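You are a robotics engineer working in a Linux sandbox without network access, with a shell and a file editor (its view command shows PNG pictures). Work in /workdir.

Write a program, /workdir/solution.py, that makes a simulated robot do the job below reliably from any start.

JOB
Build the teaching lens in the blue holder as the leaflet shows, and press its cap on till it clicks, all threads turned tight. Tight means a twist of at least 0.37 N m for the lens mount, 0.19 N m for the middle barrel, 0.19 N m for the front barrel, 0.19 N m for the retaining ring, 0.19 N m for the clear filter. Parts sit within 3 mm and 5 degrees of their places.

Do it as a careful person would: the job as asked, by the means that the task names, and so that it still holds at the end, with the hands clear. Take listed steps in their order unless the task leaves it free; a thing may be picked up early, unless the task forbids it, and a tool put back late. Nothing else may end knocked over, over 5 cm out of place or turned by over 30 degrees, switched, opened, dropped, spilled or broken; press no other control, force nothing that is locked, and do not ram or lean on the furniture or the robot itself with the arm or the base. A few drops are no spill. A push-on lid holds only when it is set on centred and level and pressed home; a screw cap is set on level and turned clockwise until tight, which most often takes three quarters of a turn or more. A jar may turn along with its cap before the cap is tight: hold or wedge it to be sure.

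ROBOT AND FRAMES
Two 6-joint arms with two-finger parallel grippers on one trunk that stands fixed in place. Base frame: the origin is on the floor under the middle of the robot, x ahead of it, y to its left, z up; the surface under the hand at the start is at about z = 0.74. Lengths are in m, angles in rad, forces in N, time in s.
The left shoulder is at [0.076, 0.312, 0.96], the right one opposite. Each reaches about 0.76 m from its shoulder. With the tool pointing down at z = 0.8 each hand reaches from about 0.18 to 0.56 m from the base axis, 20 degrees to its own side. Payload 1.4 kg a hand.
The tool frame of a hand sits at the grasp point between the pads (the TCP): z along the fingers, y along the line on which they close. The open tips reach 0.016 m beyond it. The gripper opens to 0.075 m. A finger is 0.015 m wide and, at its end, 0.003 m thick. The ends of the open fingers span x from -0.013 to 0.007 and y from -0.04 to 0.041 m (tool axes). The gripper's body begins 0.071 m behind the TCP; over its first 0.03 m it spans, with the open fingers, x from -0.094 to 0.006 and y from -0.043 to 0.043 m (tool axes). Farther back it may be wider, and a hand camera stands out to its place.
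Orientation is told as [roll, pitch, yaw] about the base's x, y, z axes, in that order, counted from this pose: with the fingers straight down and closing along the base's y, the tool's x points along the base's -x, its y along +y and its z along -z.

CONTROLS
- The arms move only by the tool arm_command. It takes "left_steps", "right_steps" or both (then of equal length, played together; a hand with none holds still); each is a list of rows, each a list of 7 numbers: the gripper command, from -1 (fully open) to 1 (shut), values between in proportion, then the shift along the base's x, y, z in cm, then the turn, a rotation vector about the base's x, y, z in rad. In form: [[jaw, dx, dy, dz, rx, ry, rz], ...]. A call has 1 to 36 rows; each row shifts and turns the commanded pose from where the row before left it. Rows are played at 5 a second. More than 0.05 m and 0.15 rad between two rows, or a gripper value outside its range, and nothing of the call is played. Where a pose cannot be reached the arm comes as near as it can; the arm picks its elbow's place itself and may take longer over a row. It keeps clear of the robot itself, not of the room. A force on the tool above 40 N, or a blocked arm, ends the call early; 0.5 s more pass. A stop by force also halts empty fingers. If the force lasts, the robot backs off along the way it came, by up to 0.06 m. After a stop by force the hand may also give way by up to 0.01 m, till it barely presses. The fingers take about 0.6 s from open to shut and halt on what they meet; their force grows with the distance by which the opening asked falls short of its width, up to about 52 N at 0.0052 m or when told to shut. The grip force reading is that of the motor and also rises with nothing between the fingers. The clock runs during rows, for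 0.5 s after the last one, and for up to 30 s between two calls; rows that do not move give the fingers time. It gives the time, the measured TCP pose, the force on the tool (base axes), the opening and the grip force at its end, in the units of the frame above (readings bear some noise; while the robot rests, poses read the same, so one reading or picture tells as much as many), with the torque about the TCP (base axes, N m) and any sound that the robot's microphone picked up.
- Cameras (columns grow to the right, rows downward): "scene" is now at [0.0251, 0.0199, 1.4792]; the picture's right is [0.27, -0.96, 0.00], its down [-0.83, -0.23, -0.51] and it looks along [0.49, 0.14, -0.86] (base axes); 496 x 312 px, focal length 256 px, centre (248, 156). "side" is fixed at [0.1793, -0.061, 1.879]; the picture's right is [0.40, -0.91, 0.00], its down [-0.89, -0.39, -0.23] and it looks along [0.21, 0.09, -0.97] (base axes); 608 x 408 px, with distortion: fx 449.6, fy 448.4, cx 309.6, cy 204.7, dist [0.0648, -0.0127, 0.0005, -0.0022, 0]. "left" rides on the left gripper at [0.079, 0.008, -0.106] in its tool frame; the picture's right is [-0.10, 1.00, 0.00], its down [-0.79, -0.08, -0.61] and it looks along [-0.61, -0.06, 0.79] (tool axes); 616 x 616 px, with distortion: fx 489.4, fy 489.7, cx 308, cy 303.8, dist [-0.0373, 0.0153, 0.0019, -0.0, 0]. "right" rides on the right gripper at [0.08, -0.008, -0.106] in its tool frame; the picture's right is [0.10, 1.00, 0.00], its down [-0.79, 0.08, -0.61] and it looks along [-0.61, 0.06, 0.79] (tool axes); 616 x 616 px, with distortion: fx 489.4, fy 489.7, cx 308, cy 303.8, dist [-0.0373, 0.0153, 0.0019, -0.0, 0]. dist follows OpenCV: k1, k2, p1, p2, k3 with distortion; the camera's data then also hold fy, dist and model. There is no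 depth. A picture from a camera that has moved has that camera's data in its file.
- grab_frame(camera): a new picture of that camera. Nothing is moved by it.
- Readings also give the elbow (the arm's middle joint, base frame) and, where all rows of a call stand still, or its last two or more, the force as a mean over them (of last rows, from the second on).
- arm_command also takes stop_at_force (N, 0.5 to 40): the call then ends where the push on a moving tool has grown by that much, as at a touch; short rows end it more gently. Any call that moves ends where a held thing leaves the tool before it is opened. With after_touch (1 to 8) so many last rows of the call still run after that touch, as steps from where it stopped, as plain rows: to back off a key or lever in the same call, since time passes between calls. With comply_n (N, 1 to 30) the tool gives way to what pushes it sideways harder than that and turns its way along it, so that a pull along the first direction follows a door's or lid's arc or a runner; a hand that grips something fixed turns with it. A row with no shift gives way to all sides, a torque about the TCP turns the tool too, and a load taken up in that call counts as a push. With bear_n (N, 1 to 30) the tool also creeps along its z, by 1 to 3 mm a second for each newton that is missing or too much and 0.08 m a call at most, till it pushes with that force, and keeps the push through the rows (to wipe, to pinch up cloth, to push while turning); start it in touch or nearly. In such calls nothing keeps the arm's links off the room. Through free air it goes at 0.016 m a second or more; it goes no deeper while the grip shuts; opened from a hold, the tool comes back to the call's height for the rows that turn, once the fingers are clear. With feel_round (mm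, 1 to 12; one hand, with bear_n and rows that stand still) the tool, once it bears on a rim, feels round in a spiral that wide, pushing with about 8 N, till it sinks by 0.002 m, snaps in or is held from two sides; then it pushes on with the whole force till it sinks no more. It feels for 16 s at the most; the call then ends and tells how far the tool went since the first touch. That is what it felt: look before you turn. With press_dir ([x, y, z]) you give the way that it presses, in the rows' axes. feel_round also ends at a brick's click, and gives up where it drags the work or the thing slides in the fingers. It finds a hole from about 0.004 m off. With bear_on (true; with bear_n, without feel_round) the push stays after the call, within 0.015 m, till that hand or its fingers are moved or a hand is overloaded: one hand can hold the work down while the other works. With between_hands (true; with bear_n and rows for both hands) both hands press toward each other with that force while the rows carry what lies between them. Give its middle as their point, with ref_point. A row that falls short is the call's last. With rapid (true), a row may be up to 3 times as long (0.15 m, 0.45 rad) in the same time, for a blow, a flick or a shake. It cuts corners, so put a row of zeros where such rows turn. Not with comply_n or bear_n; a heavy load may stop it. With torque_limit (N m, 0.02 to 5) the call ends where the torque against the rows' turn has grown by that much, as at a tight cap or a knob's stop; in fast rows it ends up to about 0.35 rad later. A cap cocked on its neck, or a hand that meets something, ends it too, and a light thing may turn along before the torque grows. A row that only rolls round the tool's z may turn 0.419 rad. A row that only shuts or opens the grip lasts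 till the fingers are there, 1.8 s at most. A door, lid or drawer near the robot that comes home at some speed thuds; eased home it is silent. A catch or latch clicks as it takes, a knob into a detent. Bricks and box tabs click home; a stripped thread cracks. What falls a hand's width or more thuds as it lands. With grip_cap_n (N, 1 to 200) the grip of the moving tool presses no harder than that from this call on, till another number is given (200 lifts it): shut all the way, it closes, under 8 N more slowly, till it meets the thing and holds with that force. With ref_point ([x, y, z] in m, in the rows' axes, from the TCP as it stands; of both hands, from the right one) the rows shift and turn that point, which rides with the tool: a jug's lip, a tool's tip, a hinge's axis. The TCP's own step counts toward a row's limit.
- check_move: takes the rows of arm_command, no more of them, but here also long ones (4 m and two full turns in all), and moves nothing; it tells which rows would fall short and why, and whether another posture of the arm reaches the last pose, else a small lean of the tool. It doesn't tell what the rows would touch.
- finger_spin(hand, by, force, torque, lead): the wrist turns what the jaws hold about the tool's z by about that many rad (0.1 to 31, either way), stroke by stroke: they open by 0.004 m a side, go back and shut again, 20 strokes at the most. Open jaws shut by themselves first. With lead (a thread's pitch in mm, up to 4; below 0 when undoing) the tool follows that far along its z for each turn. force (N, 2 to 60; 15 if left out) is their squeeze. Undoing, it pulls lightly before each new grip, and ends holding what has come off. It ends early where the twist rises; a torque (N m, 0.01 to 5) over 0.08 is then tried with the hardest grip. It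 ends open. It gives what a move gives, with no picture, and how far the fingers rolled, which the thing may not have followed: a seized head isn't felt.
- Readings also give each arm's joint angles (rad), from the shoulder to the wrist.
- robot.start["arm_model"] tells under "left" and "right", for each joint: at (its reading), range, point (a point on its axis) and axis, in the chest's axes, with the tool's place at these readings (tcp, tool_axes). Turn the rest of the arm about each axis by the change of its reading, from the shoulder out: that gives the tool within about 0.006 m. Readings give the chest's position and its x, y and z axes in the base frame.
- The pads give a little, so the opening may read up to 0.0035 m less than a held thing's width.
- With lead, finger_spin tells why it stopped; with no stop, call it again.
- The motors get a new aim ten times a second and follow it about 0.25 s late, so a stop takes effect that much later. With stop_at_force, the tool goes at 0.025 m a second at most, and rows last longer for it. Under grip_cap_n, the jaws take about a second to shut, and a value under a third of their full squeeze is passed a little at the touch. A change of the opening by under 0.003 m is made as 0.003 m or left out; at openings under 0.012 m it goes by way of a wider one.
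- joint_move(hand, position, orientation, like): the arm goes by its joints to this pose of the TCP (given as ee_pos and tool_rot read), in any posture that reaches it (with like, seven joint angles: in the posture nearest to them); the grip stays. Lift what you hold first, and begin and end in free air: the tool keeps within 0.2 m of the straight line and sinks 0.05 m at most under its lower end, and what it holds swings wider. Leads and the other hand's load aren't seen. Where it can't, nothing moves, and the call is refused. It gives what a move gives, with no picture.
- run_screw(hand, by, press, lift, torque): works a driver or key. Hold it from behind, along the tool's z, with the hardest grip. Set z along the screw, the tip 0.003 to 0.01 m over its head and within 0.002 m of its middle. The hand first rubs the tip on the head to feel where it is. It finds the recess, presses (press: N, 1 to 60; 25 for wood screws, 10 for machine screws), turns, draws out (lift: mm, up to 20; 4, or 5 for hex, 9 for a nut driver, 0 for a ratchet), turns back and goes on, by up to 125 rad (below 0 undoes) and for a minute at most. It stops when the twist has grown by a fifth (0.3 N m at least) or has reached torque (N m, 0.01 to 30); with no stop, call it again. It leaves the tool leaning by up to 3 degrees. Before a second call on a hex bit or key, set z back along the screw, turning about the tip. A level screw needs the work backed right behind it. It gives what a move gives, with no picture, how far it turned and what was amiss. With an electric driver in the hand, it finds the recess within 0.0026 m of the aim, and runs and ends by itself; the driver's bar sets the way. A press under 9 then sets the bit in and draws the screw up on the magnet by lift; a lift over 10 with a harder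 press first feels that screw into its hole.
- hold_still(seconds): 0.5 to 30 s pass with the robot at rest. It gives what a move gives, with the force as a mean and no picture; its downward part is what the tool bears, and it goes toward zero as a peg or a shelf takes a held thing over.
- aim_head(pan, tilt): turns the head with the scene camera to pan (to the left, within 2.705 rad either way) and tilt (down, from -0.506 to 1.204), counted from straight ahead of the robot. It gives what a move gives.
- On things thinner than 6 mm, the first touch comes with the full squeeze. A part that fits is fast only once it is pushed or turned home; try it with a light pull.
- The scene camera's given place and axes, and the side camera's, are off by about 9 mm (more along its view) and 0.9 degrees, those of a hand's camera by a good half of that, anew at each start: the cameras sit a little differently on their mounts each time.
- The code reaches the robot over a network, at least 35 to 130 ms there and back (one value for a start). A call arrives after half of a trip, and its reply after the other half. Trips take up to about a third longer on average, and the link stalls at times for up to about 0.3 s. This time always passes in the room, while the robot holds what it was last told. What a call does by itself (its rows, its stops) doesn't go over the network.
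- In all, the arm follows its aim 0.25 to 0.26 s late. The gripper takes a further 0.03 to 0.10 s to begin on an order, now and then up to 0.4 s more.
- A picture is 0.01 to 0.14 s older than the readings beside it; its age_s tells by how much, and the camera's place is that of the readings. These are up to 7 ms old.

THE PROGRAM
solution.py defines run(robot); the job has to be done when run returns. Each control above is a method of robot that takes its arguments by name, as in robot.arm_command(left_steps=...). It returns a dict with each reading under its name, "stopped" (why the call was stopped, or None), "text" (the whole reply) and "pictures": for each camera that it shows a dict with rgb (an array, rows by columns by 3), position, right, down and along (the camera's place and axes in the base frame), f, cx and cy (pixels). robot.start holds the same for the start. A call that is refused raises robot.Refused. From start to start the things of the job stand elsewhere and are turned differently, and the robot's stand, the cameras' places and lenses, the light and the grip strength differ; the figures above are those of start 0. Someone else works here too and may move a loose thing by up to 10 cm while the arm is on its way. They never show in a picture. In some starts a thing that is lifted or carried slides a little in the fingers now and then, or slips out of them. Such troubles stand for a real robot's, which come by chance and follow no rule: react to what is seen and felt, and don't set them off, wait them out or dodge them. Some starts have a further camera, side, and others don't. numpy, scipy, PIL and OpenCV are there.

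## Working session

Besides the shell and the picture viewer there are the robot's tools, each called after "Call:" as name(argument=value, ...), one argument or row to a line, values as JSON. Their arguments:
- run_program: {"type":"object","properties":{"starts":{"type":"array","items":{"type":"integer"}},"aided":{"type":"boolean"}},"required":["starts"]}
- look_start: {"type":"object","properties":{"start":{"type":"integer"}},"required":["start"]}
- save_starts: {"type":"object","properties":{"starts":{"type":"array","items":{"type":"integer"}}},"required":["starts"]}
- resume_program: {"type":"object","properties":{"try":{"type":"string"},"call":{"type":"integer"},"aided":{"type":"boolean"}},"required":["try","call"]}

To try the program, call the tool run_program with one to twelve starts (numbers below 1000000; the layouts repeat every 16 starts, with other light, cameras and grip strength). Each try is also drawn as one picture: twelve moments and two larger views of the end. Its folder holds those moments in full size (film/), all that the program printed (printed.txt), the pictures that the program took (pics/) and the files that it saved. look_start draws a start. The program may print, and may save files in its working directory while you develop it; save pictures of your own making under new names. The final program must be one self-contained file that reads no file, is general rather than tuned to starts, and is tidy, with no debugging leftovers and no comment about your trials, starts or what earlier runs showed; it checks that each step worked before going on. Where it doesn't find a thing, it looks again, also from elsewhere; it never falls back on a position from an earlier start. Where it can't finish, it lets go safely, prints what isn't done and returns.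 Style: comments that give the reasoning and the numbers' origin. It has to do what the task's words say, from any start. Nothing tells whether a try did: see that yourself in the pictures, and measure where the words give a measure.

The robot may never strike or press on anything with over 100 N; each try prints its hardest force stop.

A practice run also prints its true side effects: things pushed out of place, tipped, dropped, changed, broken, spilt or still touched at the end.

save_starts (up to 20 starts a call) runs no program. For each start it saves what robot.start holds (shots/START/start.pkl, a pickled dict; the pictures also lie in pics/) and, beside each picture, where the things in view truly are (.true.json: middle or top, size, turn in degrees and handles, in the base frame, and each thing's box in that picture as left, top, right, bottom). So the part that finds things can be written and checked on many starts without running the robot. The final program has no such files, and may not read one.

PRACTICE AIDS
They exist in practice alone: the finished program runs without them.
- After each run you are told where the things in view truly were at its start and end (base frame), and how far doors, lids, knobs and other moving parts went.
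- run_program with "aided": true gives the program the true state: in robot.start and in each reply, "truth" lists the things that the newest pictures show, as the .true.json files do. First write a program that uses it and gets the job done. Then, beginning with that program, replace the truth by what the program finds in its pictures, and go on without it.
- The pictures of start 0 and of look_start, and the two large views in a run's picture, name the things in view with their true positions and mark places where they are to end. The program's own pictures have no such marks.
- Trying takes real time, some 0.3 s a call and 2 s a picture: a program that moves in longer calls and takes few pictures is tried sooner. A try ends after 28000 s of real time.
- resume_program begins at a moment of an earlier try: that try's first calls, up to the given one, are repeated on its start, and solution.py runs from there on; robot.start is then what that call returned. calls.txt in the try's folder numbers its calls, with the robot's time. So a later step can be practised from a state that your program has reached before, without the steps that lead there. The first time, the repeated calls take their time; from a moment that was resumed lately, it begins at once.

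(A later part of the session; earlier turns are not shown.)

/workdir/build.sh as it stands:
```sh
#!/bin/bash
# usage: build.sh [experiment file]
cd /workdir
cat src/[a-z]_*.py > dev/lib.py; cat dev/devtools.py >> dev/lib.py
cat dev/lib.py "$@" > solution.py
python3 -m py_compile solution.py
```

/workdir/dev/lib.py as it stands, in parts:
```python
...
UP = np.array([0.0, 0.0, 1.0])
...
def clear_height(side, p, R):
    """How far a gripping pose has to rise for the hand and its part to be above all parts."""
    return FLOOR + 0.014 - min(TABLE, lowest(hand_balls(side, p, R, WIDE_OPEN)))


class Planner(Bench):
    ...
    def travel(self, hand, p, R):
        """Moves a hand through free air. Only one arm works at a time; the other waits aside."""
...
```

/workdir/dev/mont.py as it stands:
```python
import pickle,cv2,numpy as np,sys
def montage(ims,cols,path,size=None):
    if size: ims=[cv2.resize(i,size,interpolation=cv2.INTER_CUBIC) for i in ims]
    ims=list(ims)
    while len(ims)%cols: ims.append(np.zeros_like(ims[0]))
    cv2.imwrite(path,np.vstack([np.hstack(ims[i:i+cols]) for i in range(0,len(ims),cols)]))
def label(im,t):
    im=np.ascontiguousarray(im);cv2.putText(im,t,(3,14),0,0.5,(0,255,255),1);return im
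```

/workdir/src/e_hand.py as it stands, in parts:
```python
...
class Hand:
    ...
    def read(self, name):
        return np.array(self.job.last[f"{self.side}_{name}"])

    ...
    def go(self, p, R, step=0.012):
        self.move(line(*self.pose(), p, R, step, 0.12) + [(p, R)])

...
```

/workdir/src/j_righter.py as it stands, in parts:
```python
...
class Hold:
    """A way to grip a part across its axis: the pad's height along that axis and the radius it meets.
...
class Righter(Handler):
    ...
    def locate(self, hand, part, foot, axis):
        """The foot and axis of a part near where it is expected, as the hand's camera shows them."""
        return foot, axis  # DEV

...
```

```bash
cd /workdir; cat src/i_handler.py src/j_righter.py
```

```text
# ----------------------------------------------------------------------------------------------
# Finding, taking up and setting down the parts
# ----------------------------------------------------------------------------------------------

# Places to look at, each for the arm on its side. From 0.34 m a picture covers about 0.4 by 0.3 m.
STATIONS = [("left" if y > -0.1 else "right", np.array([x, y, TABLE]))
            for i, y in enumerate((0.2, 0.4, 0.6, 0.02, -0.18, -0.4)) for x in (0.32, 0.47, 0.62)[::(-1) ** (i + 1)]]
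# Swing, tilt and distance of views of the holder that differ enough to tell the joints' errors apart.
CALIBRATION_VIEWS = [(0, -0.1, 0.33), (0.6, 0.1, 0.28), (-0.6, -0.1, 0.28), (-0.5, 0.4, 0.26), (0.1, 0.3, 0.22)]


class Handler(Planner):
    def blue_places(self):
        """Places of the blue patches in the work area as the head camera sees it, largest first."""
        for pan in (0.2, -0.4, 0.7):
            self.call("aim_head", pan=pan, tilt=1.0)
            view = View(self.call("grab_frame", camera="scene")["pictures"]["scene"])
            red, green, blue = np.moveaxis(view.rgb.astype(int), 2, 0)
            _, _, stats, centres = cv2.connectedComponentsWithStats(((blue - red > 35) & (blue - green > 15)).astype(np.uint8))
            eye, axes = view.given
            for i in np.argsort(-stats[1:, cv2.CC_STAT_AREA])[:3] + 1:
                ray = axes @ view.rays(centres[i])[0]
                place = eye + ray * (TABLE + 0.015 - eye[2]) / ray[2]
                if in_work_area(place):
                    yield np.r_[place[:2], TABLE]

    def calibrate(self, hand):
        """Learns an arm's errors afresh from views of the holder, which can't be mistaken for anything
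        else. False unless all views but one at most agree."""
        rig, found = self.rig, []
        rig.forget(hand.side)
        for swing, tilt, distance in CALIBRATION_VIEWS:
            if self.go_to_see(hand, rig.place(HOLDER), swing, tilt, distance):
                view = self.picture(hand)
                if not found:
                    rig.reset(rig.first[hand.side] + rig.MOUNT, *measure_mount(hand.side, [view]))
                seen = self.look(hand, view, only=[HOLDER])
                found.append(bool(seen))
                if seen:
                    self.look(hand, view, seen)
        return any(found) and found.count(False) < 2

    def survey(self):
        """Finds the holder and all parts, and calibrates both arms on the way."""
        left, right = self.hands.values()
        for hand in (left, right):
            hand.move(line(*hand.pose(), *PARK[hand.side], 0.04, 0.12))
        for place in self.blue_places():
            self.rig.put(HOLDER, place, 0.015)
            if self.calibrate(left):
                break
        else:
            raise Trouble("the holder was not found")
        for hand in (left, right):
            if hand is right and not self.calibrate(right):
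                self.calibrate(right)
            for target in [target for side, target in STATIONS if side == hand.side]:
                if self.go_to_see(hand, target):
                    self.scan(hand)

    def is_sure(self, part):
        return part in self.loose and self.loose[part].sure

    def confirm(self, part, lenient=False):
        """Looks from several sides at the place where the part is thought to be. If lenient, a poor
        fit will do that shows in all of them."""
        place = self.rig.place(part)
        hand = self.hands["left" if place[1] > -0.1 else "right"]
        for swing, tilt in ((0.5, 0.1), (-0.5, 0.1), (0, -0.3)):
            if self.go_to_see(hand, self.rig.place(part), swing, tilt, 0.27):
                self.scan(hand)
            if self.is_sure(part) or part not in self.loose:
                break
        else:
            self.loose[part].sure = lenient and len(self.loose[part].eyes) > 2
        return self.is_sure(part)

    def search(self, part):
        """Looks for a part where it was last seen, then everywhere, then from other sides."""
        last = self.rig.place(part)
        say('search', part.name, last, part in self.loose and self.loose[part].score)  # DEV
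        if in_work_area(last) and self.confirm(part):
            return
        stations = sorted(STATIONS, key=lambda station: norm(station[1] - last))
        stations.sort(key=lambda station, first=stations[0][0]: station[0] != first)
        for sweep, view in enumerate(((0, 0.0, 0.3), (0.7, -0.2, 0.27), (-0.7, 0.1, 0.27))):
            for side, target in stations:
                self.loose.pop(part, None)
                if self.go_to_see(self.hands[side], target, *view):
                    self.scan(self.hands[side])
                if part in self.loose and self.confirm(part, lenient=sweep == 2):
                    return
        self.loose.pop(part, None)
        raise DeadEnd(f"the {part.name} was not found")

    def take_stock(self):
        """Makes sure of every part that is left: each is also an obstacle, and only when all are
        accounted for can none have been taken for a similar one."""
        for _ in range(2 * len(KIT)):
            unsure = [part for part in KIT if part not in self.built and not self.is_sure(part)]
            if not unsure:
                return
            self.search(min(unsure, key=lambda part: part not in self.loose))

    def pick(self, hand, part, yaw, tilt):
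        """Takes the part up. False if things turn out not to stand as the grip was planned for."""
        rig, planned = self.rig, self.rig.place(part)
        hand.jaw = jaw_command(jaw_gap(part.wall))
        p, R = grip_pose(part, planned, yaw, tilt)
        p = p + UP * clear_height(hand.side, p, R)
        for distance in np.arange(0.16, 0.24, 0.01):
            pose = self.viewpoint(hand, planned + UP * part.shape.height / 2, yaw, tilt, distance)
            if hand.reaches(*pose) and self.travel_gap(hand, *pose) > 0.016:
                p = pose[0]
                break
        self.travel(hand, p, R)
        if part not in self.scan(hand):
            self.loose[part] = Record()
            return False
        p, R = grip_pose(part, rig.place(part), yaw, tilt)
        if (norm(rig.place(part) - planned) > 0.006
                or self.grip_gap(hand, p, R, jaw_gap(part.wall), self.posts([part])) < 0.0015):
            return False
        above = p + UP * clear_height(hand.side, p, R)
        self.travel(hand, above, R)
        hand.go(p + UP * 0.004, R)
        if part not in self.look(hand):
            hand.go(above, R)
            return False
        hand.take(part, rig.place(part), yaw, tilt)
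        del self.loose[part]
        p, R = hand.pose()
        hand.go(np.r_[p[:2], above[2]], R, step=0.02)
        self.measure_load(hand, self.picture(hand))
        return True

    def lower(self, hand, base, yaw, entry):
        """Lowers the held part along the vertical through base till it rests; returns the height of
        its foot. Above the height entry, where it is still free, its drift is steered against. A
        push of a few newtons tells resting on something from the joints' sticking."""
        least, stalls = 1.0, 0
        for step in range(50):
            miss = hand.held()[0] - base
            say('    foot', (miss * 1e3).round(1))  # DEV
            stalls = stalls + 1 if miss[2] > least - 0.0007 else 0
            if stalls == 4:
                break
            least = min(least, miss[2])
            if step and not stalls and miss[2] > entry - 0.002:
                hand.bias[:2] -= 0.6 * miss[:2]
            hand.bias[2] = 0
            pose = hand.pose_to_hold(base + UP * (miss[2] - (0.002 if stalls else 0.004)), yaw)
            hand.move([pose] * 2, push=stalls and 1 + 0.7 * stalls)
        return miss[2]

    def set_down(self, hand, spot, yaw):
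        part = hand.load
        p, R = hand.pose_to_hold(spot, yaw)
        rise = clear_height(hand.side, p, R)
        self.travel(hand, p + UP * rise, R)
        view = self.picture(hand)
        self.measure_load(hand, view)
        self.scan(hand, view)
        hand.go(*hand.pose_to_hold(spot + UP * 0.012, yaw))
        if self.lower(hand, spot, yaw, 0.0) > 0.005:
            raise Trouble(f"something is in the way of the {part.name}")
        self.rig.put(part, hand.held()[0], 0.002)
        self.loose[part] = Record()
        self.loose[part].sure = True
        hand.let_go()
        p, R = hand.pose()
        hand.go(p + UP * rise, R, step=0.02)
        self.look(hand)

    def relay(self, part, away_from=None):
        """Moves a part to a free spot that is handy for the left arm. False if there is no way to."""
        for _, yaw, tilt, side in self.relay_grips(part, self.posts([part])):
            hand = self.hands[side]
            if self.free_spot(hand, part, tilt, away_from):
                say('relay', part.name, side, '%.2f %.2f' % (yaw, tilt))  # DEV
                if self.pick(hand, part, yaw, tilt):
                    self.put_aside(hand, away_from)
                return True
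        return False

    def put_aside(self, hand, away_from=None):
        R = hand.pose_to_hold(np.zeros(3), 0.0)[1]
        spot = self.free_spot(hand, hand.load, math.acos(-R[2, 2]), away_from)
        if spot is None:
            raise Trouble(f"no room to set the {hand.load.name} down")
        self.set_down(hand, *spot)

    def make_room(self):
        """Moves away, while that can still be done, the parts that the growing lens would shut in."""
        for part in KIT[len(self.built) + 1:]:
            for _ in range(3):
                self.take_stock()
                if norm(self.rig.place(part) - self.rig.place(HOLDER)) > 0.3:
                    break
                posts = self.posts(KIT[:KIT.index(part) + 1], lens_height(part))
                if any(self.best_grip(hand, part, self.rig.place(part), RELAY_TILTS, posts, 0.006)
                       for hand in self.hands.values()) or not self.relay(part):
                    break

    def fetch(self, part):
        """Gets the part into the left hand: as it stands, else by way of a free spot, else after
        moving a neighbour that is in the way."""
        left = self.hands["left"]
        for _ in range(10):
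            self.take_stock()
            foot = self.rig.place(part)
            grip = self.best_grip(left, part, foot, self.building_tilts(part), self.posts([part]))
            say('fetch', part.name, foot, grip and np.round(grip, 2))  # DEV
            if grip:
                if self.pick(left, part, *grip[1:]):
                    return
            elif not self.relay(part):
                near = sorted(set(self.loose) - {part}, key=lambda other: norm(self.rig.place(other) - foot))
                if not any(self.relay_grips(part, self.posts([part, other])) and self.relay(other, foot)
                           for other in near[:3]):
                    break
        raise Trouble(f"the {part.name} could not be taken")


# ----------------------------------------------------------------------------------------------
# Setting a fallen part upright
# ----------------------------------------------------------------------------------------------

QUARTER = math.pi / 2
# Over a standing part the hand can lean this far back and forward before its rail or its camera meets
# the table. Over a lying part, which it grips higher up, it can be a quarter turn from either.
LEAN_BACK, LEAN_FORWARD = -0.6, 0.88


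def pitched(yaw, quarters):
    """The axis of a part that a hand of this yaw has tipped forward by so many quarter turns."""
    return turn(yaw) @ rot([0, -quarters * QUARTER, 0]) @ UP


def resting(shape, place, axis):
    """The foot of a shape that rests on the table with its middle over this place."""
    foot = place - axis * shape.height / 2
    return foot + UP * (TABLE - hull_points(shape, foot, axis)[:, 2].min())


class Hold:
    """A way to grip a part across its axis: the pad's height along that axis and the radius it meets.
    quarters tells how the part stands when the hand has this tilt."""

    def __init__(self, part, quarters, tilt):
        shape = part.shape
        self.part, self.radius = part, max(part.wall, shape.radius)
        if quarters == 0:
            self.z, self.radius = part.tip + tip_depth(tilt), part.wall
        elif abs(quarters) == 2:  # The flanges are all within 14 mm of the foot.
            self.z = min(shape.height - 0.003, 0.014) - tip_depth(tilt)
        else:
            self.z = shape.rings[shape.rings[:, 1].argmax(), 2:].mean() * MM

    def pose(self, foot, axis, yaw, tilt):
        R = aim(yaw, tilt)
        return foot + axis * self.z - R @ PAD, R

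    def pose_at(self, spot, yaw, quarters, tilt):
        axis = pitched(yaw, quarters)
        return self.pose(resting(self.part.shape, spot, axis), axis, yaw, tilt)


def quarter_turn(part, start, end):
    """The hold and the hand's two tilts that tip a part from start to end (in quarter turns)."""
    standing, lying = (start, end) if start % 2 == 0 else (end, start)
    tilt = LEAN_FORWARD if standing > lying else LEAN_BACK
    return Hold(part, standing, tilt), tilt + (start - standing) * QUARTER, tilt + (end - standing) * QUARTER


class Righter(Handler):
    def fallen_grips(self, part, foot, axis):
        """(hand, yaw, tilt, quarters) of each hand's roomiest grip on a fallen part, the best first."""
        grips, posts = [], self.posts([part])
        for hand in self.hands.values():
            if abs(axis[2]) > 0.7:
                ways = [(bearing(hand.side, foot) + swing, 2 * (axis[2] < 0)) for swing in np.arange(-1.5, 1.51, 0.3)]
            else:
                ways = [(math.atan2(-q * axis[1], -q * axis[0]), q) for q in (1, -1)]
            options = []
            for yaw, quarters in ways:
                for tilt in np.arange(LEAN_BACK + 0.1, LEAN_FORWARD + 0.01, 0.1):
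                    hold = Hold(part, quarters, tilt)
                    gap = self.grip_gap(hand, *hold.pose(foot, axis, yaw, tilt), jaw_gap(hold.radius), posts)
                    if gap > 0.002:
                        options.append((min(gap, 0.012) - 0.003 * abs(tilt - 0.3), yaw, tilt, quarters))
            if options:
                grips.append((*max(options), hand.side))
        return [(self.hands[side], *grip) for _, *grip, side in sorted(grips, reverse=True)]

    def turning_spot(self, hand, part, place):
        """The nearest spot, with a yaw, where the hand has room to lean all the way to and fro."""
        posts, spots = self.posts([part]), []
        for reach in (0.28, 0.31, 0.34, 0.37, 0.4):
            for angle in np.arange(-0.9, 0.91, 0.1):
                spot = np.r_[shoulder(hand.side)[:2], TABLE] + heading(angle) * reach
                room = gap_to_posts(np.array([[*spot, part.shape.radius]]), posts)
                if room > 0.025 and spot[0] > 0.28 and -0.3 < spot[1] < 0.6:
                    spots.append((norm(spot - place) + 4 * max(0.0, 0.06 - room), *spot))
        hold = Hold(part, 1, 0.0)
        for _, *spot in sorted(spots):
            for yaw in bearing(hand.side, spot) + np.array([0.6, -0.6, 0.9, -0.9, 1.2, -1.2]):
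                if all(self.grip_gap(hand, *self.turning_pose(part, np.array(spot), yaw, tilt), WIDE_OPEN, posts) > 0.006
                       for tilt in (LEAN_FORWARD - QUARTER, LEAN_BACK + QUARTER, -0.35, 0.1, 0.55)):
                    return np.array(spot), yaw
        return None

    def turning_pose(self, part, spot, yaw, tilt):
        R = aim(yaw, tilt)
        return spot + UP * 0.019 - R @ PAD, R

    def locate(self, hand, part, foot, axis):
        """The foot and axis of a part near where it is expected, as the hand's camera shows them."""
        return foot, axis  # DEV

    def grip_fallen(self, hand, hold, foot, axis, yaw, tilt):
        """Shuts the fingers, which stand open about the part, after a last look at it."""
        foot, axis = self.locate(hand, hold.part, foot, axis)
        hand.settle(*hold.pose(foot, axis, yaw, tilt), within=0.0007)
        hand.set_jaws(2 * hold.radius - 0.003)
        p, R = hand.pose()
        hand.load, hand.grasp = hold.part, (R.T @ (foot - p), R.T @ axis)

    def lay_down(self, hand, p, R):
        """Brings the held part down till it bears lightly on the table, and lets go."""
        hand.go(p + UP * 0.005, R)
        hand.settle(p + UP * 0.005, R, within=0.0008, tries=2)
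        hand.move([(p, R)] * 3, push=1.5)
        hand.bias = np.zeros(6)
        hand.set_jaws(jaw_gap(hand.load.shape.radius))
        hand.load = None

    def tip_over(self, hand, part, spot, yaw, start, end):
        """Swings the open fingers about the part, grips it, and tips it by a quarter turn."""
        hold, first, last = quarter_turn(part, start, end)
        axis = pitched(yaw, start)
        p, R = hold.pose_at(spot, yaw, start, first)
        now, axes = hand.pose()
        hand.move(line(now + UP * 0.004, axes, p + UP * 0.004, R, 0.012, 0.08) + [(p + UP * 0.004, R)])
        self.grip_fallen(hand, hold, resting(part.shape, spot, axis), axis, yaw, first)
        # On the way round, the part's rim swings down by less than its radius.
        lift = UP * part.shape.radius * 0.8
        p, R = hand.pose()
        goal, axes = hold.pose_at(spot, yaw, end, last)
        hand.move([(p + lift, R)] * 2 + line(p + lift, R, goal + lift / 2, axes, 0.012, 0.08))
        self.lay_down(hand, goal, axes)

    def bring(self, hand, part, foot, axis, yaw, tilt, quarters, spot, new_yaw):
        """Carries a part to a spot as it lies, and leaves the open fingers about it."""
        hold = Hold(part, quarters, tilt)
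        hand.jaw = jaw_command(jaw_gap(hold.radius))
        p, R = hold.pose(foot, axis, yaw, tilt)
        rise = UP * clear_height(hand.side, p, R)
        self.travel(hand, p + rise + UP * 0.015, R)
        foot, axis = self.locate(hand, part, foot, axis)
        hand.go(hold.pose(foot, axis, yaw, tilt)[0] + UP * 0.004, R)
        self.grip_fallen(hand, hold, foot, axis, yaw, tilt)
        hand.go(hand.pose()[0] + rise, R, step=0.02)
        p, R = hold.pose_at(spot, new_yaw, quarters, tilt)
        self.travel(hand, p + rise, R)
        self.lay_down(hand, p, R)

    def set_right(self, part, foot, axis, goal=0):
        """Stands a fallen part on its foot, by quarter turns at a free spot."""
        for hand, yaw, tilt, quarters in self.fallen_grips(part, foot, axis):
            found = self.turning_spot(hand, part, foot)
            if found:
                break
        else:
            raise DeadEnd(f"the {part.name} lies where it can't be set right")
        say('set right', part.name, hand.side, np.round([yaw, tilt, quarters], 2), found)  # DEV
        self.loose.pop(part, None)
        self.bring(hand, part, foot, axis, yaw, tilt, quarters, *found)
        while quarters != goal:
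            step = quarters + (1 if goal > quarters else -1)
            self.tip_over(hand, part, *found, quarters, step)
            truly(self, part.name)  # DEV
            quarters = step
        p, R = hand.pose()
        hand.go(p + UP * (clear_height(hand.side, p, R) + 0.015), R, step=0.02)
        self.rig.put(part, found[0], 0.01)
        return hand, found[0]
```

```bash
cd /workdir; cat src/k_job.py; cat dev/devtools.py dev/res.py dev/main.py dev/z1.py dev/t56.py
```

```text
# ----------------------------------------------------------------------------------------------
# Building the lens
# ----------------------------------------------------------------------------------------------

class Job(Righter):
    turned = 0.0  # how far the current part has been screwed in
    fastened = False  # whether it has been felt to be tight or heard to click

    def look_at_work(self, hand):
        """One picture shows both the held part and the lens, so their offset is free of the arm's errors."""
        view = self.picture(hand)
        self.measure_load(hand, view)
        self.look(hand, view)
        say('    held', ((hand.held()[0] - self.rig.place(HOLDER)) * 1e3).round(1)); truly(self, hand.load.name)  # DEV

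    def insert(self, hand):
        """Brings the held part down onto its seat, or onto the start of its thread."""
        part, rig = hand.load, self.rig
        yaw = bearing(hand.side, rig.place(HOLDER)) + (0.6 if part.fit == "thread" else 0)
        above = max(self.stack.height, FLOOR - TABLE) + 0.014
        self.travel(hand, *hand.pose_to_hold(rig.place(HOLDER) + UP * above, yaw))
        if not part.soft:  # In the light grip, a part that meets a rim would swivel and wedge.
            hand.set_jaws(0)
        self.look_at_work(hand)
        if hand.tip_height() < part.tip - 0.003:
            raise Trouble(f"the {part.name} is held too low")
        for _ in range(3):
            for _ in range(3):
                p, R = hand.pose_to_hold(rig.place(HOLDER) + UP * (self.stack.height + 0.007), yaw)
                hand.go(p, R)
                hand.settle(p, R, hand.grasp[0], tries=2)
                self.look_at_work(hand)
                if norm((hand.held()[0] - rig.place(HOLDER))[:2]) < 0.0015:
                    break
            checkpoint(self, 'hover ' + part.name)  # DEV
            base = rig.place(HOLDER)
            for radius in (0.002, 0.004, 0.006, None):
                z = self.lower(hand, base, yaw, part.entry)
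                if z < part.rest + 0.0025:
                    return
                if radius:  # It stands on a rim: rub it round in a small circle till it finds the bore.
                    circle = [base + UP * (z - 0.002) + heading(a) * radius for a in np.linspace(0, 2 * math.pi, 10)]
                    hand.move([hand.pose_to_hold(foot, yaw) for foot in circle], push=2.0)
            self.look_at_work(hand)
            hand.bias = np.zeros(6)
        raise Trouble(f"the {part.name} does not go in")

    def swung(self, p, R, angle, step):
        """Poses that turn a pose about the lens's axis."""
        base, n = self.rig.place(HOLDER), max(1, math.ceil(abs(angle) / step))
        turns = [turn(angle * k / n) for k in range(1, n + 1)]
        return [(base + T @ (p - base), T @ R) for T in turns]

    def swing_range(self, hand, part, tilt):
        """The yaws between which the hand can turn a part on the lens."""
        base = self.rig.place(HOLDER)
        ends = []
        for step in (-0.1, 0.1):
            yaw = bearing(hand.side, base)
            for _ in range(12):
                if not hand.reaches(*grip_pose(part, base + UP * (part.rest + 0.003), yaw + step, tilt), 0.6):
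                    break
                yaw += step
            ends.append(yaw)
        return ends

    def foot_on_thread(self, part):
        done = np.clip(self.turned / (part.turns * 2 * math.pi), 0, 1)
        return self.rig.place(HOLDER) + UP * (part.rest + done * (part.seat - part.rest))

    def regrip(self, hand, part, yaw, tilt):
        """Lets go, swings the open fingers round to this yaw and grips again."""
        hand.let_go()
        foot, now = self.foot_on_thread(part), yaw_of(hand.pose()[1])
        p, R = grip_pose(part, foot + UP * 0.002, now, tilt)
        hand.move([(p, R)] + self.swung(p, R, yaw - now, 0.14))
        hand.settle(*grip_pose(part, foot, yaw, tilt), within=0.0008)
        hand.grip(part, foot, firm=True)

    def screw(self, hand, part):
        """Turns the part in, stroke by stroke, and tightens it. One that jams long before its
        thread's end has gone on askew and is taken off again."""
        tilt, thread = self.building_tilts(part)[0], part.turns * 2 * math.pi
        low, high = self.swing_range(hand, part, tilt)
        while self.turned < thread + 5:
            # A firmer push on the first stroke makes the thread catch.
            stopped = self.stroke(hand, low, push=1.0 if self.turned else 3.0, torque_limit=0.4)
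            if stopped or hand.read("ft_torque")[2] > 0.25:
                self.regrip(hand, part, (low + high) / 2 + 0.3, tilt)
                if self.tighten(hand, part):
                    if self.turned > 0.7 * thread:
                        self.fastened = True
                        return
                    break
            self.regrip(hand, part, high, tilt)
        self.turned = min(self.turned, thread)
        while self.turned > -0.5:
            self.regrip(hand, part, low, tilt)
            self.stroke(hand, high)
        self.turned = 0.0
        raise Trouble(f"the thread of the {part.name} does not run")

    def stroke(self, hand, yaw, **options):
        """Turns the held part about the lens's axis to this yaw. Returns why it stopped short, or None."""
        p, R = hand.pose()
        hand.bias[2:] = 0
        stopped = hand.play(self.swung(p, R, yaw - yaw_of(R), 0.1), **options)
        self.turned += yaw_of(R) - yaw_of(hand.pose()[1])
        say('    turned %.2f' % self.turned, ((hand.held()[0] - self.rig.place(HOLDER)) * 1e3).round(1))  # DEV
        return stopped

    def tighten(self, hand, part):
        """Twists in small steps up to 0.2 N m more than is asked (the reading is good to 0.05 N m,
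        and the fingers slip only at over 1 N m). False if the part just turns on."""
        for pose in self.swung(*hand.pose(), -0.6, 0.03):
            hand.move([pose] * 3, push=1.0)
            if hand.read("ft_torque")[2] > max(part.torque + 0.2, 0.5):
                return True
        self.turned += 0.6
        return False

    def press(self, hand):
        """Presses the cap harder and harder till it snaps home; push fits take 30 N at the most."""
        p, R = hand.pose()
        for force in np.arange(5.0, 33.0, 3.0):
            hand.move([(p, R)] * 3, push=force)
            say('    press', force, ((hand.held()[0] - self.rig.place(HOLDER)) * 1e3).round(1))  # DEV
            if "snap" in self.heard or "click" in self.heard:
                self.fastened = True
                return
        raise Trouble("the cap does not click")

    def is_seated(self, part, found):
        return (found is not None and found[1] < 0.07
                and norm(found[0] - self.rig.place(HOLDER) - UP * part.seat) < 0.0025)

    def inspect(self, hand, part):
        """Lifts the open hand off the lens and looks for the part there, from up to three sides unless
        it shows seated. Returns its foot and lean, or None."""
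        (p, R), found = hand.pose(), None
        p[2] = max(p[2], TABLE + max(self.stack.height, part.rest + part.shape.height) + 0.035, 0.82)
        hand.bias = np.zeros(6)
        hand.go(p, R, step=0.015)
        for swing in (None, 0.5, -0.5):
            if swing:
                pose = self.swung(p, R, bearing(hand.side, p) + swing - yaw_of(R), 9.0)[-1]
                hand.go(*pose)
            view = self.picture(hand)
            self.look(hand, view)
            truly(self, part.name)  # DEV
            found = self.place_on_lens(hand, view, part) or found
            if self.is_seated(part, found):
                break
        return found

    def retake(self, hand, part, foot):
        """Grips a part that stands on the lens, from the hand's place above it."""
        yaw, tilt = bearing(hand.side, foot), self.building_tilts(part)[0]
        p, R = grip_pose(part, foot, yaw, tilt)
        hand.jaw = jaw_command(jaw_gap(part.wall))
        hand.go(np.r_[p[:2], max(hand.pose()[0][2], p[2] + part.shape.height)], R)
        hand.go(p + UP * 0.004, R)
        hand.take(part, foot, yaw, tilt)

    def recover(self, part):
        """After a mishap: lifts the hands clear and sets down what they still hold, unless it is fast
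        on the lens. Returns the foot and lean of the current part if it has stayed on the lens."""
        found = None
        for hand in self.hands.values():
            load, (p, R) = hand.load, hand.pose()
            foot = hand.held()[0] if load else p
            over_lens = norm((foot - self.rig.place(HOLDER))[:2]) < 0.04
            hand.bias = np.zeros(6)
            if load and not (self.turned or self.fastened):
                rise = max(FLOOR, TABLE + self.stack.height * over_lens) + 0.014 - foot[2]
                hand.play(line(p, R, p + UP * max(rise, 0.0), R, 0.01, 0.1))
                if self.holds(hand):
                    self.put_aside(hand)
                    continue
                self.rig.put(load, foot, 0.03)
                truly(self, load.name)  # DEV
            elif not over_lens:
                hand.play(line(p, R, np.r_[p[:2], max(p[2], FLOOR + 0.03)], R, 0.01, 0.1))
            hand.load = None
            hand.set_jaws(WIDE_OPEN)
            if over_lens and hand.side == "left" and part not in self.loose:
                found = self.inspect(hand, part)
        if self.turned and found is None:
            return self.foot_on_thread(part), 0.0
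        return found

    def holds(self, hand):
        try:
            self.measure_load(hand, self.picture(hand))
        except Trouble:
            return False
        return True

    def fit(self, part, found):
        """Fits the part, from the table or from where it was found on the lens."""
        hand = self.hands["left"]
        if found is None:
            self.make_room()
            self.fetch(part)
        else:
            self.retake(hand, part, found[0])
        if not self.turned:
            self.heard = ""
            self.insert(hand)
        else:
            hand.set_jaws(0)
        if part.fit == "thread":
            self.screw(hand, part)
        elif part.fit == "snap":
            self.press(hand)
        hand.let_go()
        return self.inspect(hand, part)

    def add(self, part):
        """Tries until the part is in place. A loose part that has been felt to reach its seat counts
        as seated unless a picture shows otherwise."""
        self.turned, self.fastened = 0.0, False
        found, mishap = None, False
        for _ in range(12):
            try:
                found = self.recover(part) if mishap else self.fit(part, found)
            except Trouble as trouble:
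                print(f"Trouble: {trouble}")
                say('TROUBLE', trouble, [(h.load.name, h.held()[0]) for h in self.hands.values() if h.load])  # DEV
                mishap = True
                continue
            if self.fastened or part.fit == "loose" and (self.is_seated(part, found) or not (found or mishap)):
                self.built.append(part)
                self.stack = self.stack.carrying(part.shape, part.seat)
                checkpoint(self, 'built ' + part.name)  # DEV
                return
            mishap = False
        raise DeadEnd(f"the {part.name} could not be fitted")

    def build(self):
        if self.loose or self.built: self.survey = lambda: None  # DEV
        self.survey()
        checkpoint(self, 'surveyed')  # DEV
        for part in KIT[len(self.built):]:
            self.add(part)
        self.travel(self.hands["left"], *PARK["left"])
        say('DONE')  # DEV

    def give_up(self):
        """Leaves things safe as far as that can be done: nothing in the fingers, the hands aside."""
        steps = [lambda: self.recover(KIT[min(len(self.built), len(KIT) - 1)])]
        steps += [lambda hand=hand: self.travel(hand, *PARK[hand.side]) for hand in self.hands.values()]
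        for step in steps:
            try:
                step()
            except (Trouble, DeadEnd, self.robot.Refused) as trouble:
                print(f"Could not clear away: {trouble}")


def run(robot):
    job = Job(robot)
    try:
        job.build()
    except (Trouble, DeadEnd, robot.Refused) as trouble:
        print(f"Stopped: {trouble}")
        job.give_up()
    missing = [part.name for part in KIT if part not in job.built]
    print("Not fitted: " + ", ".join(missing) if missing else "The lens is built and its cap has clicked.")


# ---- development only
import pickle, traceback, time, sys
np.set_printoptions(precision=4, suppress=True, linewidth=200)


def say(*a):
    with open('say.txt', 'a') as f:
        print(*a, file=f)


class Recorder:
    def __init__(s, robot, n=0):
        s.r = robot; s.start = robot.start; s.Refused = robot.Refused; s.n = n; s.log = []; s.truth = {}; s.job = None; s.wall = {}; s.t0 = time.time()
        s.std = set(robot.start) | {h + x for h in SIDES for x in ('_mean force', " joints allow a turn about the tool's z of")} | {'truth'}
        s.note(robot.start)

    def note(s, r):
        for t in r.get('truth') or []:
            s.truth[t['name']] = t

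    def __getattr__(s, name):
        def f(**k):
            t0 = time.time(); r = getattr(s.r, name)(**k); s.n += 1; s.note(r); s.wall[name] = s.wall.get(name, 0) + time.time() - t0
            e = dict(n=s.n, name=name, k=k, r={a: b for a, b in r.items() if a not in ('pictures', 'text')})
            if name == 'grab_frame':
                e['state'] = freeze(s.job); say('#%d picture' % s.n, k['camera'])
            elif name == 'arm_command':
                h = 'left' if 'left_steps' in k else 'right'; e['cmd0'] = s.job.hands[h].command
                p, R = s.job.rig.tool(h, np.array(r[h + '_joint angles'])[[0, 1, 3, 4, 5, 6]])
                say('#%d t=%.0f %s rows %d' % (s.n, r['clock'], h[0], len(k[h + '_steps'])), 'p', p, 'yaw %.2f' % yaw_of(R), 'F', r.get(h + '_mean force') or r[h + '_force'], 'T', r[h + '_ft_torque'],
                    'op', r[h + '_opening'], r[h + '_finger_force'], {a: b for a, b in k.items() if 'steps' not in a} or '', r['stopped'] or '', {a: b for a, b in r.items() if a not in s.std} or '')
            s.log.append(e)
            return r
        return f

    def save(s):
        pickle.dump(s.log, open('log.pkl', 'wb')); say('TIME wall %.0f cpu %.0f' % (time.time() - s.t0, time.process_time()), {k: round(v) for k, v in s.wall.items()})


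def freeze(job):
    ix = lambda p: None if p is None else THINGS.index(p)
    d = {k: v for k, v in job.__dict__.items() if k not in ("robot", "hands", "rig", "stack", "last", "survey")}
    import io
    class P(pickle.Pickler):
        def persistent_id(s, o): return ('part', THINGS.index(o)) if isinstance(o, Part) else ('record', pickle.dumps(o.__dict__)) if isinstance(o, Record) else None
    b = io.BytesIO()
    P(b).dump(dict(job=d, rig=job.rig.__dict__, stack=job.stack.__dict__, last={a: v for a, v in job.last.items() if a not in ('pictures', 'text')},
                   hands={h: {k: v for k, v in x.__dict__.items() if k not in ('job', 'rig')} for h, x in job.hands.items()}))
    return b.getvalue()


def thaw(job, data):
    import io
    class U(pickle.Unpickler):
        def persistent_load(s, i):
            if i[0] == 'part': return THINGS[i[1]]
            r = Record(); r.__dict__.update(pickle.loads(i[1])); return r
    d = U(io.BytesIO(data)).load()
    job.__dict__.update(d['job']); job.rig.__dict__.update(d['rig'])
    for h in SIDES: job.hands[h].__dict__.update(d['hands'][h])
    job.stack = HOLDER.shape
    for p in job.built: job.stack = job.stack.carrying(p.shape, p.seat)
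    return d


def checkpoint(job, tag):
    rec = job.robot
    pickle.dump((freeze(job), rec.truth), open('state_%d.pkl' % rec.n, 'wb')); say('== CHECKPOINT', rec.n, tag)


def truly(job, *names):
    for n in names:
        t = job.robot.truth.get(n)
        if t: say('  TRUTH', n, t['centre'], 'foot', t['foot_top_z'], 'yaw', t['yaw'], 'tilt', t['tilt'])


def harness(robot, body, resume=None):
    rec = Recorder(robot, resume[1] if resume else 0); job = Job(rec); rec.job = job
    if resume:
        try:
            data, truth = pickle.load(open('/workdir/runs/%s/state_%d.pkl' % resume, 'rb'))
        except FileNotFoundError:
            data, truth = next(e['state'] for e in pickle.load(open('/workdir/runs/%s/log.pkl' % resume[0], 'rb')) if e['n'] == resume[1]), {}
        thaw(job, data); rec.truth = truth
        if 'clock' not in robot.start:
            job.last = thaw(job, data)['last']; rec.std |= set(job.last)
    try:
        body(job)
    except Exception:
        say('ERROR', ' < '.join('%s:%d' % (f.name, f.lineno) for f in traceback.extract_tb(sys.exc_info()[2])[:0:-1]), repr(sys.exc_info()[1])); print(traceback.format_exc().strip().split('\n')[-1][:200])
    finally:
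        rec.save()
RESUME = None


def run(robot):
    harness(robot, Job.build, RESUME)
def true_pose(job, part):
    t = job.robot.truth[part.name]; say('  RAW', {k: v for k, v in t.items() if k != 'box'})
    return t


def photos(job, hand, target, tag):
    say('== PHOTOS', tag)
    for sw, t, d in ((0, -0.3, 0.2), (0.7, 0.1, 0.2), (-0.7, 0.3, 0.2), (0, 0.5, 0.21), (0, 0, 0.3)):
        hand.jaw = -1.0
        for tilt in np.arange(t, 0.75, 0.1):
            pose = job.viewpoint(hand, target + UP * 0.015, bearing(hand.side, target) + sw, tilt, d)
            if hand.reaches(*pose) and job.travel_gap(hand, *pose) > 0.022 and job.route(hand, hand.pose(), pose):
                job.travel(hand, *pose); job.look(hand); break


def body(job):
    job.survey(); job.take_stock(); checkpoint(job, 'surveyed')
    c = np.array(job.robot.truth['lens mount']['centre'])
    k = min(range(16), key=lambda k: norm(np.array(pickle.load(open('/workdir/dev/lay%d.pkl' % k, 'rb'))[0]['lens mount']['centre']) - c))
    part = KIT[k % 12]; say('PART', part.name)
    hand, spot = job.set_right(part, job.rig.place(part), UP, goal=2)
    photos(job, hand, spot, 'inverted'); t = true_pose(job, part); checkpoint(job, 'inverted')
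    if t['tilt'] > 170:
        hand, spot = job.set_right(part, np.r_[t['centre'][:2], TABLE + part.shape.height], -UP, goal=1)
        photos(job, hand, spot, 'lying'); t = true_pose(job, part); checkpoint(job, 'lying')


def run(robot):
    harness(robot, body, RESUME)
from plan import *
for k in range(16):
    truth,H,start=layout(k);r=Robot(start);job=Dry(r);r.job=job;r.leaf=truth['leaflet'];job.txt=txt=[];job.npic=0;r.doing='x';rig=job.rig
    lib.say=lambda *a:txt.append(' '.join(map(str,a))) if a[0]=='set right' else None;lib.truly=lib.checkpoint=lambda *a:None
    rig.put(HOLDER,H,0.001);r.true={}
    for p in KIT: rig.put(p,np.array(truth[p.name]['centre']),0.001);job.loose[p]=Record();r.true[p]=rig.place(p)
    for hand in job.hands.values(): hand.move(line(*hand.pose(), *PARK[hand.side], 0.04, 0.12))
    part=KIT[k%12];del r.true[part];t0=time.time()
    try: job.set_right(part,rig.place(part),UP,goal=2);res='ok'
    except Exception as e: res=repr(e)
    print(k,res,'%.0fs'%(time.time()-t0),txt,'%.0f %.0f'%(r.gap[0]*1e3,r.pgap[0]*1e3))
```

```bash
cd /workdir; cat dev/plan.py; cat show.py; cat dev/pics.py dev/crop.py dev/off.py
```

```text
# dry run of the planning, with an ideal arm and perfect sight
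from off import *
import random
LAY={int(r.split('start')[1])%16:r for r in SURVEYS}
HOLD={}
def layout(k):
    f='lay%d.pkl'%k
    if not os.path.exists(f):
        run=LAY[k];log,m,truth,start=open_run(run);rig=Rig();rig.__dict__.update(pickle.load(open('rig_%s.pkl'%run,'rb')))
        pickle.dump((truth,rig.place(HOLDER),start),open(f,'wb'))
    return pickle.load(open(f,'rb'))
class Robot:
    Refused=Exception
    def __init__(s,start): s.start=start;s.state={k:v for k,v in start.items() if k!='truth'};s.rows=0;s.gap=(1,None);s.pgap=(1,None)
    def arm_command(s,**k):
        side='left' if 'left_steps' in k else 'right';job=s.job;hand=job.hands[side];p,R=hand.reading()
        for row in k[side+'_steps']:
            p=p+np.array(row[1:4])/100;R=rot(row[4:])@R;s.rows+=1
            q=inverse(side,p,R);assert in_range(q,0.25),(side,p,q)
            pt,Rt=job.rig.tool(side,q);op=max((1-row[0])/2*0.075,2*hand.load.wall if hand.load else 0)
            b=hand_balls(side,pt,Rt,op,hull_points(hand.load.shape,*hand.grasp)[::2] if hand.load else None)
            L=s.leaf;n=heading(math.radians(L['yaw']+90));t=np.array([-n[1],n[0],0]);d=b[:,:3]-np.r_[L['centre'][:2],TABLE]
            u,v,h=d@n+L['size'][1]/2,abs(d@t)-L['size'][0]/2,d[:,2]
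            front=(-u+0.5*h)*0.894;g=np.max([front,v,h-0.265],0)-b[:,3]
            if g.min()<s.gap[0]: s.gap=(g.min(),s.doing,pt.round(3))
            others=[(*s.true[x][:2],x.shape.radius,TABLE+x.shape.height) for x in s.true if x is not hand.load and norm((s.true[x]-pt)[:2])>0.02]
            g=gap_to_posts(b,others)
            if g<s.pgap[0]: s.pgap=(g,s.doing,pt.round(3))
        s.state[side+'_ee_pos']=p;s.state[side+'_tool_rot']=Rotation.from_matrix(R@DOWN).as_euler('xyz');s.state[side+'_opening']=(1-row[0])/2*0.075;s.state[side+'_finger_force']=15.0;s.state['stopped']=None
        return dict(s.state)
    def hold_still(s,**k): return dict(s.state)
class Dry(Job):
    def picture(s,hand): s.npic+=1;return None
    def look(s,hand,view=None,seen=(),only=None):
        if view is None: s.npic+=1
        for p in s.loose: s.loose[p].sure=True
        return {p:None for p in [HOLDER,*s.loose]}
    scan=look
    def measure_load(s,hand,view): s.robot.true.pop(hand.load,None)
    def lower(s,hand,base,yaw,entry):
        z=hand.load.rest if entry else 0
        if not entry: s.robot.true[hand.load]=base
        hand.go(*hand.pose_to_hold(base+UP*z,yaw));return z
    def screw(s,hand,part):
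        s.fastened=True;t=s.building_tilts(part)[0];lo,hi=s.swing_range(hand,part,t);s.txt.append('swing %.1f'%(hi-lo))
        p,R=hand.pose();hand.move(s.swung(p,R,lo-yaw_of(R),0.1));p,R=hand.pose();hand.move(s.swung(p,R,hi-yaw_of(R),0.1));p,R=hand.pose();hand.move(s.swung(p,R,(hi+lo)/2-yaw_of(R),0.1))
    def press(s,hand): s.fastened=True
    def place_on_lens(s,hand,view,part): return s.rig.place(HOLDER)+UP*part.seat,0
    def pick(s,hand,part,yaw,tilt):
        r=s.robot;r.doing=part.name
        if s.rng.random()<s.pmove:
            for _ in range(100):
                q=s.rig.place(part)+heading(s.rng.uniform(0,6.3))*s.rng.uniform(0.04,0.1)
                if 0.27<q[0]<0.66 and -0.5<q[1]<0.7 and gap_to_posts(np.array([[*q,part.shape.radius]]),s.posts([part]))>0.015:
                    s.rig.put(part,q,0.001);r.true[part]=q;s.txt.append('moved %s %s'%(part.name,q[:2].round(2)));return False
        return Job.pick(s,hand,part,yaw,tilt)
def work(a):
    k,seed=a;truth,H,start=layout(k);r=Robot(start);job=Dry(r);r.job=job;r.leaf=truth['leaflet'];job.txt=txt=[];job.npic=0;r.doing='survey'
    lib.say=lambda *a:txt.append(' '.join(map(str,a))) if a[0] in('relay','search') else None;lib.truly=lib.checkpoint=lambda *a:None
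    job.rng=rng=np.random.default_rng(seed*16+k);job.pmove=0.15 if seed else 0;rig=job.rig
    for side in SIDES:
        if seed: rig.x[rig.first[side]+rig.ZEROS]=rng.normal(0,0.03,6);rig.x[rig.first[side]+rig.FOOT[:2]]=rng.normal(0,0.008,2)
    rig.put(HOLDER,H,0.001);r.true={}
    for p in KIT: rig.put(p,np.array(truth[p.name]['centre']),0.001);job.loose[p]=Record();job.loose[p].sure=True;r.true[p]=rig.place(p)
    t0=time.time();res='ok'
    try:
        for hand in job.hands.values(): hand.move(line(*hand.pose(), *PARK[hand.side], 0.04, 0.12))
        miss=[(side[0],t[:2].round(2).tolist()) for side,t in STATIONS if not job.go_to_see(job.hands[side],t)]
        cal=[sum(job.go_to_see(h,H,*v) for v in CALIBRATION_VIEWS) for h in job.hands.values()]
        if miss or min(cal)<5: txt.append('unseen %s cal %s'%(miss,cal))
        job.survey=lambda:None;job.build()
    except Exception as e:
        import traceback
        res='FAIL %r %s'%(e,' < '.join(f.name for f in traceback.extract_tb(sys.exc_info()[2])[:0:-1]))
    sw=[float(t[6:]) for t in txt if t.startswith('swing')]
    return '%d/%d %s %.0fs leaf %.0f %s parts %.0f %s swing %s | %s'%(k,seed,res,time.time()-t0,r.gap[0]*1e3,r.gap[1] if r.gap[0]<0.015 else '',r.pgap[0]*1e3,r.pgap[1] if r.pgap[0]<0.003 else '',min(sw,default=0),'; '.join(t.replace('relay ','').replace(' lens cell','') for t in txt if not t.startswith('swing')) if res!='ok' or V else sum(t.startswith('relay') for t in txt))
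V=os.environ.get('V')
if __name__=='__main__':
    from multiprocessing import Pool
    ks=eval(sys.argv[1]);seeds=eval(sys.argv[2])
    for l in Pool(2).imap(work,[(k,s) for s in seeds for k in ks]): print(l,flush=True)
#!/usr/bin/env python3
"""show.py RUN [from [to]] [-v]: compact log"""
import sys,re,os,glob
a=[x for x in sys.argv[1:] if x!='-v'];v='-v' in sys.argv
run=sorted(glob.glob('/workdir/runs/*'+a[0]+('' if 'start' in a[0] and a[0][-1].isdigit() else '*')))[-1]
lo,hi=(int(a[1]) if len(a)>1 else 0),(int(a[2]) if len(a)>2 else 10**6)
n=0;out=[];surveyed=lo>0
for l in open(run+'/say.txt'):
    l=l.rstrip('\n');m=re.match(r'#(\d+)',l)
    if m: n=int(m[1])
    if not l or not lo<=n<=hi: continue
    l=re.sub(r'\s+',' ',l) if l[0]!=' ' else ' '+re.sub(r'\s+',' ',l.strip())
    l=re.sub(r"score |share |'|was 0.00|lens cell|t=\d+ |rows ",'',l).replace(', ',',')
    l=re.sub(r' T \[[^]]*,(-?[\d.]+)\]',r' Tz \1',l);l=re.sub(r'\{stop.*','',l);l=l.replace('; the commanded pose is now the measured one','')
    if not v:
        if m and not re.search('stopped|heard|reach|blocked|left the',l): continue
        if re.match(r' (foot|seen|held|TRUTH|turned)',l) or 'CHECKPOINT' in l and 'hover' in l: continue
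        q=re.match(r' load .*\(([\d.]+),(\d),\[(.*?)\],\[(.*?)\]',l)
        if q and float(q[1])>0.5 and max(abs(float(x)) for x in (q[3]+','+q[4]).split(','))<2: continue
        if 'torque grew' in l and 'heard' not in l: continue
        if re.match(r'(fetch|relay| MISS holder| press)',l) and '-a' not in os.environ.get('O','') or 'CHECKPOINT' in l and 'surveyed' not in l and not os.environ.get('O'): continue
        if l.startswith(' NEW') and not surveyed: continue
        surveyed|='surveyed' in l
        if ' 1 p' in l and 'op 0.05' in l and 'row 1 (left hand): the held thing left' in l: continue
        q=re.match(r' on lens (.*?) +([\d.]+) z ([\d.]+) aside ([\d.]+) lean ([\d.]+)',l)
        if q: l=' %s %s'%(q[1][:3],q[3]+('' if float(q[2])>0.55 and float(q[4])<1 and float(q[5])<1.5 else '(%s %s %s)'%(q[2],q[4],q[5])))
        if l[0]==' ': l=' %d:'%n+l[1:]
    else: l=l.replace(' picture left','').replace(' picture right','r')
    out.append((' |'+l[1:]) if l[0]==' ' else '\n'+l[:int(os.environ.get('W',250))])
print(os.path.basename(run),''.join(out).replace('\n== CHECKPOINT',' =='))
import sys,pickle,os,cv2,numpy as np,re
from mont import *
def picmap(run):
    """call number -> picture file"""
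    log=pickle.load(open(f'/workdir/runs/{run}/log.pkl','rb'))
    calls=[e['n'] for e in log if e['name']=='grab_frame']
    files=sorted((f for f in os.listdir(f'/workdir/runs/{run}/pics') if f.endswith('.png') and not f.startswith('000')),key=lambda f:int(f.split('_')[0]))
    return dict(zip(calls[::-1],files[::-1]))
if __name__=='__main__':
    run=sys.argv[1];m=picmap(run);ims=[]
    box=os.environ.get('BOX');g=float(os.environ.get('G',0.7))
    for n in sys.argv[2:]:
        im=cv2.imread(f'/workdir/runs/{run}/pics/{m[int(n)]}');im=(255*(im/255.)**g).astype(np.uint8)
        if box: x0,y0,x1,y1=map(int,box.split(','));im=im[y0:y1,x0:x1]
        s=int(os.environ.get('S',500));im=cv2.resize(im,(s,int(s*im.shape[0]/im.shape[1])),interpolation=cv2.INTER_CUBIC)
        ims.append(label(im,n+' '+m[int(n)]))
    montage(ims,min(len(ims),int(os.environ.get('C',3))),'/workdir/v/a.png')
# crop.py RUN "part" calls... : enlarged crops about the part's true place
from off import *
from mont import *
run,name=sys.argv[1:3];log,m,truth,start=open_run(run);ims=[]
for n in map(int,sys.argv[3:]):
    e=next(e for e in log if e['n']==n);job=Job(Fake(start));job.last=thaw(job,e['state'])['last'];hand=job.hands[e['k']['camera']]
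    t=next(t for x in log if x['n']>=n for t in x['r'].get('truth') or [] if t['name']==name)
    view=View(load_pic(run,m[n]));eye,axes,_=job.rig.camera(hand.side,hand.joints());X=axes.T@(np.array(t['centre'])-eye);px=view.project(X);h=int(0.042*490/X[2])
    im=cv2.getRectSubPix(view.rgb[...,::-1].copy(),(2*h,2*h),tuple(map(float,px)));im=(255*(im/255.)**float(os.environ.get('G',0.7))).astype(np.uint8)
    S=int(os.environ.get('S',300));ims.append(label(cv2.resize(im,(S,S),interpolation=cv2.INTER_CUBIC),str(n)))
montage(ims,min(len(ims),int(os.environ.get('C',4))),'/workdir/v/a.png')
import sys,pickle,os,json,glob,time
import lib
from lib import *
from pics import picmap
lib.say=lambda *a:None
def load_pic(run,f):
    d=json.load(open(f'/workdir/runs/{run}/pics/{f[:-4]}.json'));d['rgb']=cv2.imread(f'/workdir/runs/{run}/pics/{f}')[...,::-1].copy();return d
class Fake:
    Refused=Exception
    def __init__(s,start): s.start=start
def open_run(run):
    log=pickle.load(open(f'/workdir/runs/{run}/log.pkl','rb'));m=picmap(run)
    truth={}
    for e in log:
        for t in e['r'].get('truth') or []: truth.setdefault(t['name'],t)
    start=next(e['r'] for e in log if 'clock' in e['r'])
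    return log,m,truth,start
def at(run,log,m,start,n):
    """job and view at picture call n"""
    e=next(e for e in log if e['n']==n);job=Job(Fake(start));thaw(job,e['state']);job.last=thaw(job,e['state'])['last']
    pic=load_pic(run,m[n]);side=e['k']['camera']
    job.robot.grab_frame=lambda camera:{'pictures':{camera:pic}}
    hand=job.hands[side];return job,hand,job.picture(hand)
SURVEYS=sorted(os.path.basename(r) for r in glob.glob('/workdir/runs/02[01]_*'))
```

View /workdir/start0/pics/000_side.png

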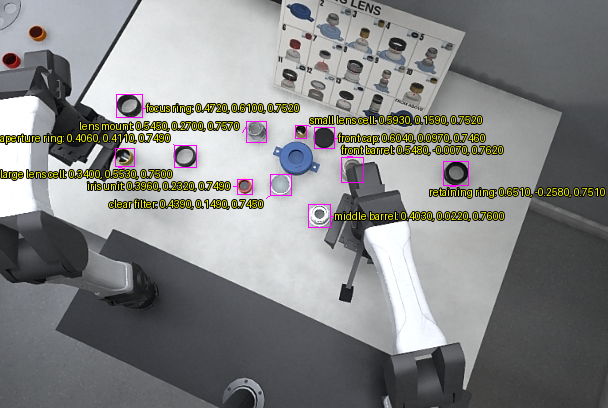

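```bash
cd /workdir; python3 - <<'E'
import re
s=open('src/j_righter.py').read()
s=s.replace("""        self.travel(hand, p + rise + UP * 0.015, R)
        foot, axis = self.locate(hand, part, foot, axis)
""","""        self.travel(hand, p + rise, R)
        foot, axis = self.locate(hand, part, foot, axis)
""")
s=s.replace("""        hold = Hold(part, 1, 0.0)
        for _, *spot""","""        for _, *spot""")
s=s.replace("hand.go(p + UP * (clear_height(hand.side, p, R) + 0.015), R, step=0.02)","hand.go(p + UP * clear_height(hand.side, p, R), R, step=0.02)")
open('src/j_righter.py','w').write(s)
E
./build.sh dev/res.py dev/z1.py; cd dev; export OMP_NUM_THREADS=1 OPENBLAS_NUM_THREADS=1; timeout 550 python3 t56.py
```

```text
0 ok 0s ['set right lens mount left [1.44 0.3  0.  ] (array([0.3057, 0.1658, 0.74  ]), np.float64(-1.4000000000000004))'] 105 -2
1 ok 1s ['set right small lens cell left [1.12 0.3  0.  ] (array([0.3406, 0.108 , 0.74  ]), np.float64(-1.8))'] 160 13
2 ok 0s ['set right aperture ring left [0.79 0.7  0.  ] (array([0.343 , 0.5384, 0.74  ]), np.float64(1.8999999999999995))'] 75 35
3 ok 1s ['set right middle barrel right [2.1 0.3 0. ] (array([ 0.3654, -0.0911,  0.74  ]), np.float64(1.7999999999999994))'] 265 18
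4 ok 0s ['set right iris unit left [0.54 0.6  0.  ] (array([0.3159, 0.475 , 0.74  ]), np.float64(1.4999999999999996))'] 90 22
5 ok 0s ['set right flat lens cell right [1.87 0.3  0.  ] (array([ 0.3321, -0.1514,  0.74  ]), np.float64(1.6999999999999997))'] 167 30
6 ok 0s ['set right focus ring left [1.65 0.3  0.  ] (array([0.2911, 0.4581, 0.74  ]), np.float64(1.4999999999999996))'] 111 24
7 ok 0s ['set right front barrel right [0.73 0.3  0.  ] (array([ 0.4226, -0.2265,  0.74  ]), np.float64(-1.0000000000000004))'] 118 16
8 ok 0s ['set right large lens cell left [0.97 0.3  0.  ] (array([0.3847, 0.4774, 0.74  ]), np.float64(-0.7000000000000002))'] 123 14
9 DeadEnd("the retaining ring lies where it can't be set right") 0s [] 363 185
10 ok 0s ['set right clear filter left [0.54 0.5  0.  ] (array([0.3932, 0.3675, 0.74  ]), np.float64(1.3999999999999995))'] 56 31
11 ok 0s ['set right front cap right [0.53 0.6  0.  ] (array([ 0.4135, -0.1907,  0.74  ]), np.float64(-0.9000000000000001))'] 38 14
12 ok 0s ['set right lens mount left [2.31 0.3  0.  ] (array([0.2969, 0.5439, 0.74  ]), np.float64(1.9999999999999996))'] 302 149
13 ok 0s ['set right small lens cell right [1.88 0.3  0.  ] (array([ 0.343 , -0.0616,  0.74  ]), np.float64(1.8999999999999995))'] 176 14
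14 ok 0s ['set right aperture ring left [1.61 0.3  0.  ] (array([0.3932, 0.3675, 0.74  ]), np.float64(-1.0000000000000004))'] 166 13
15 ok 0s ['set right middle barrel right [1.1 0.3 0. ] (array([ 0.3057, -0.1658,  0.74  ]), np.float64(1.0999999999999996))'] 246 16
```

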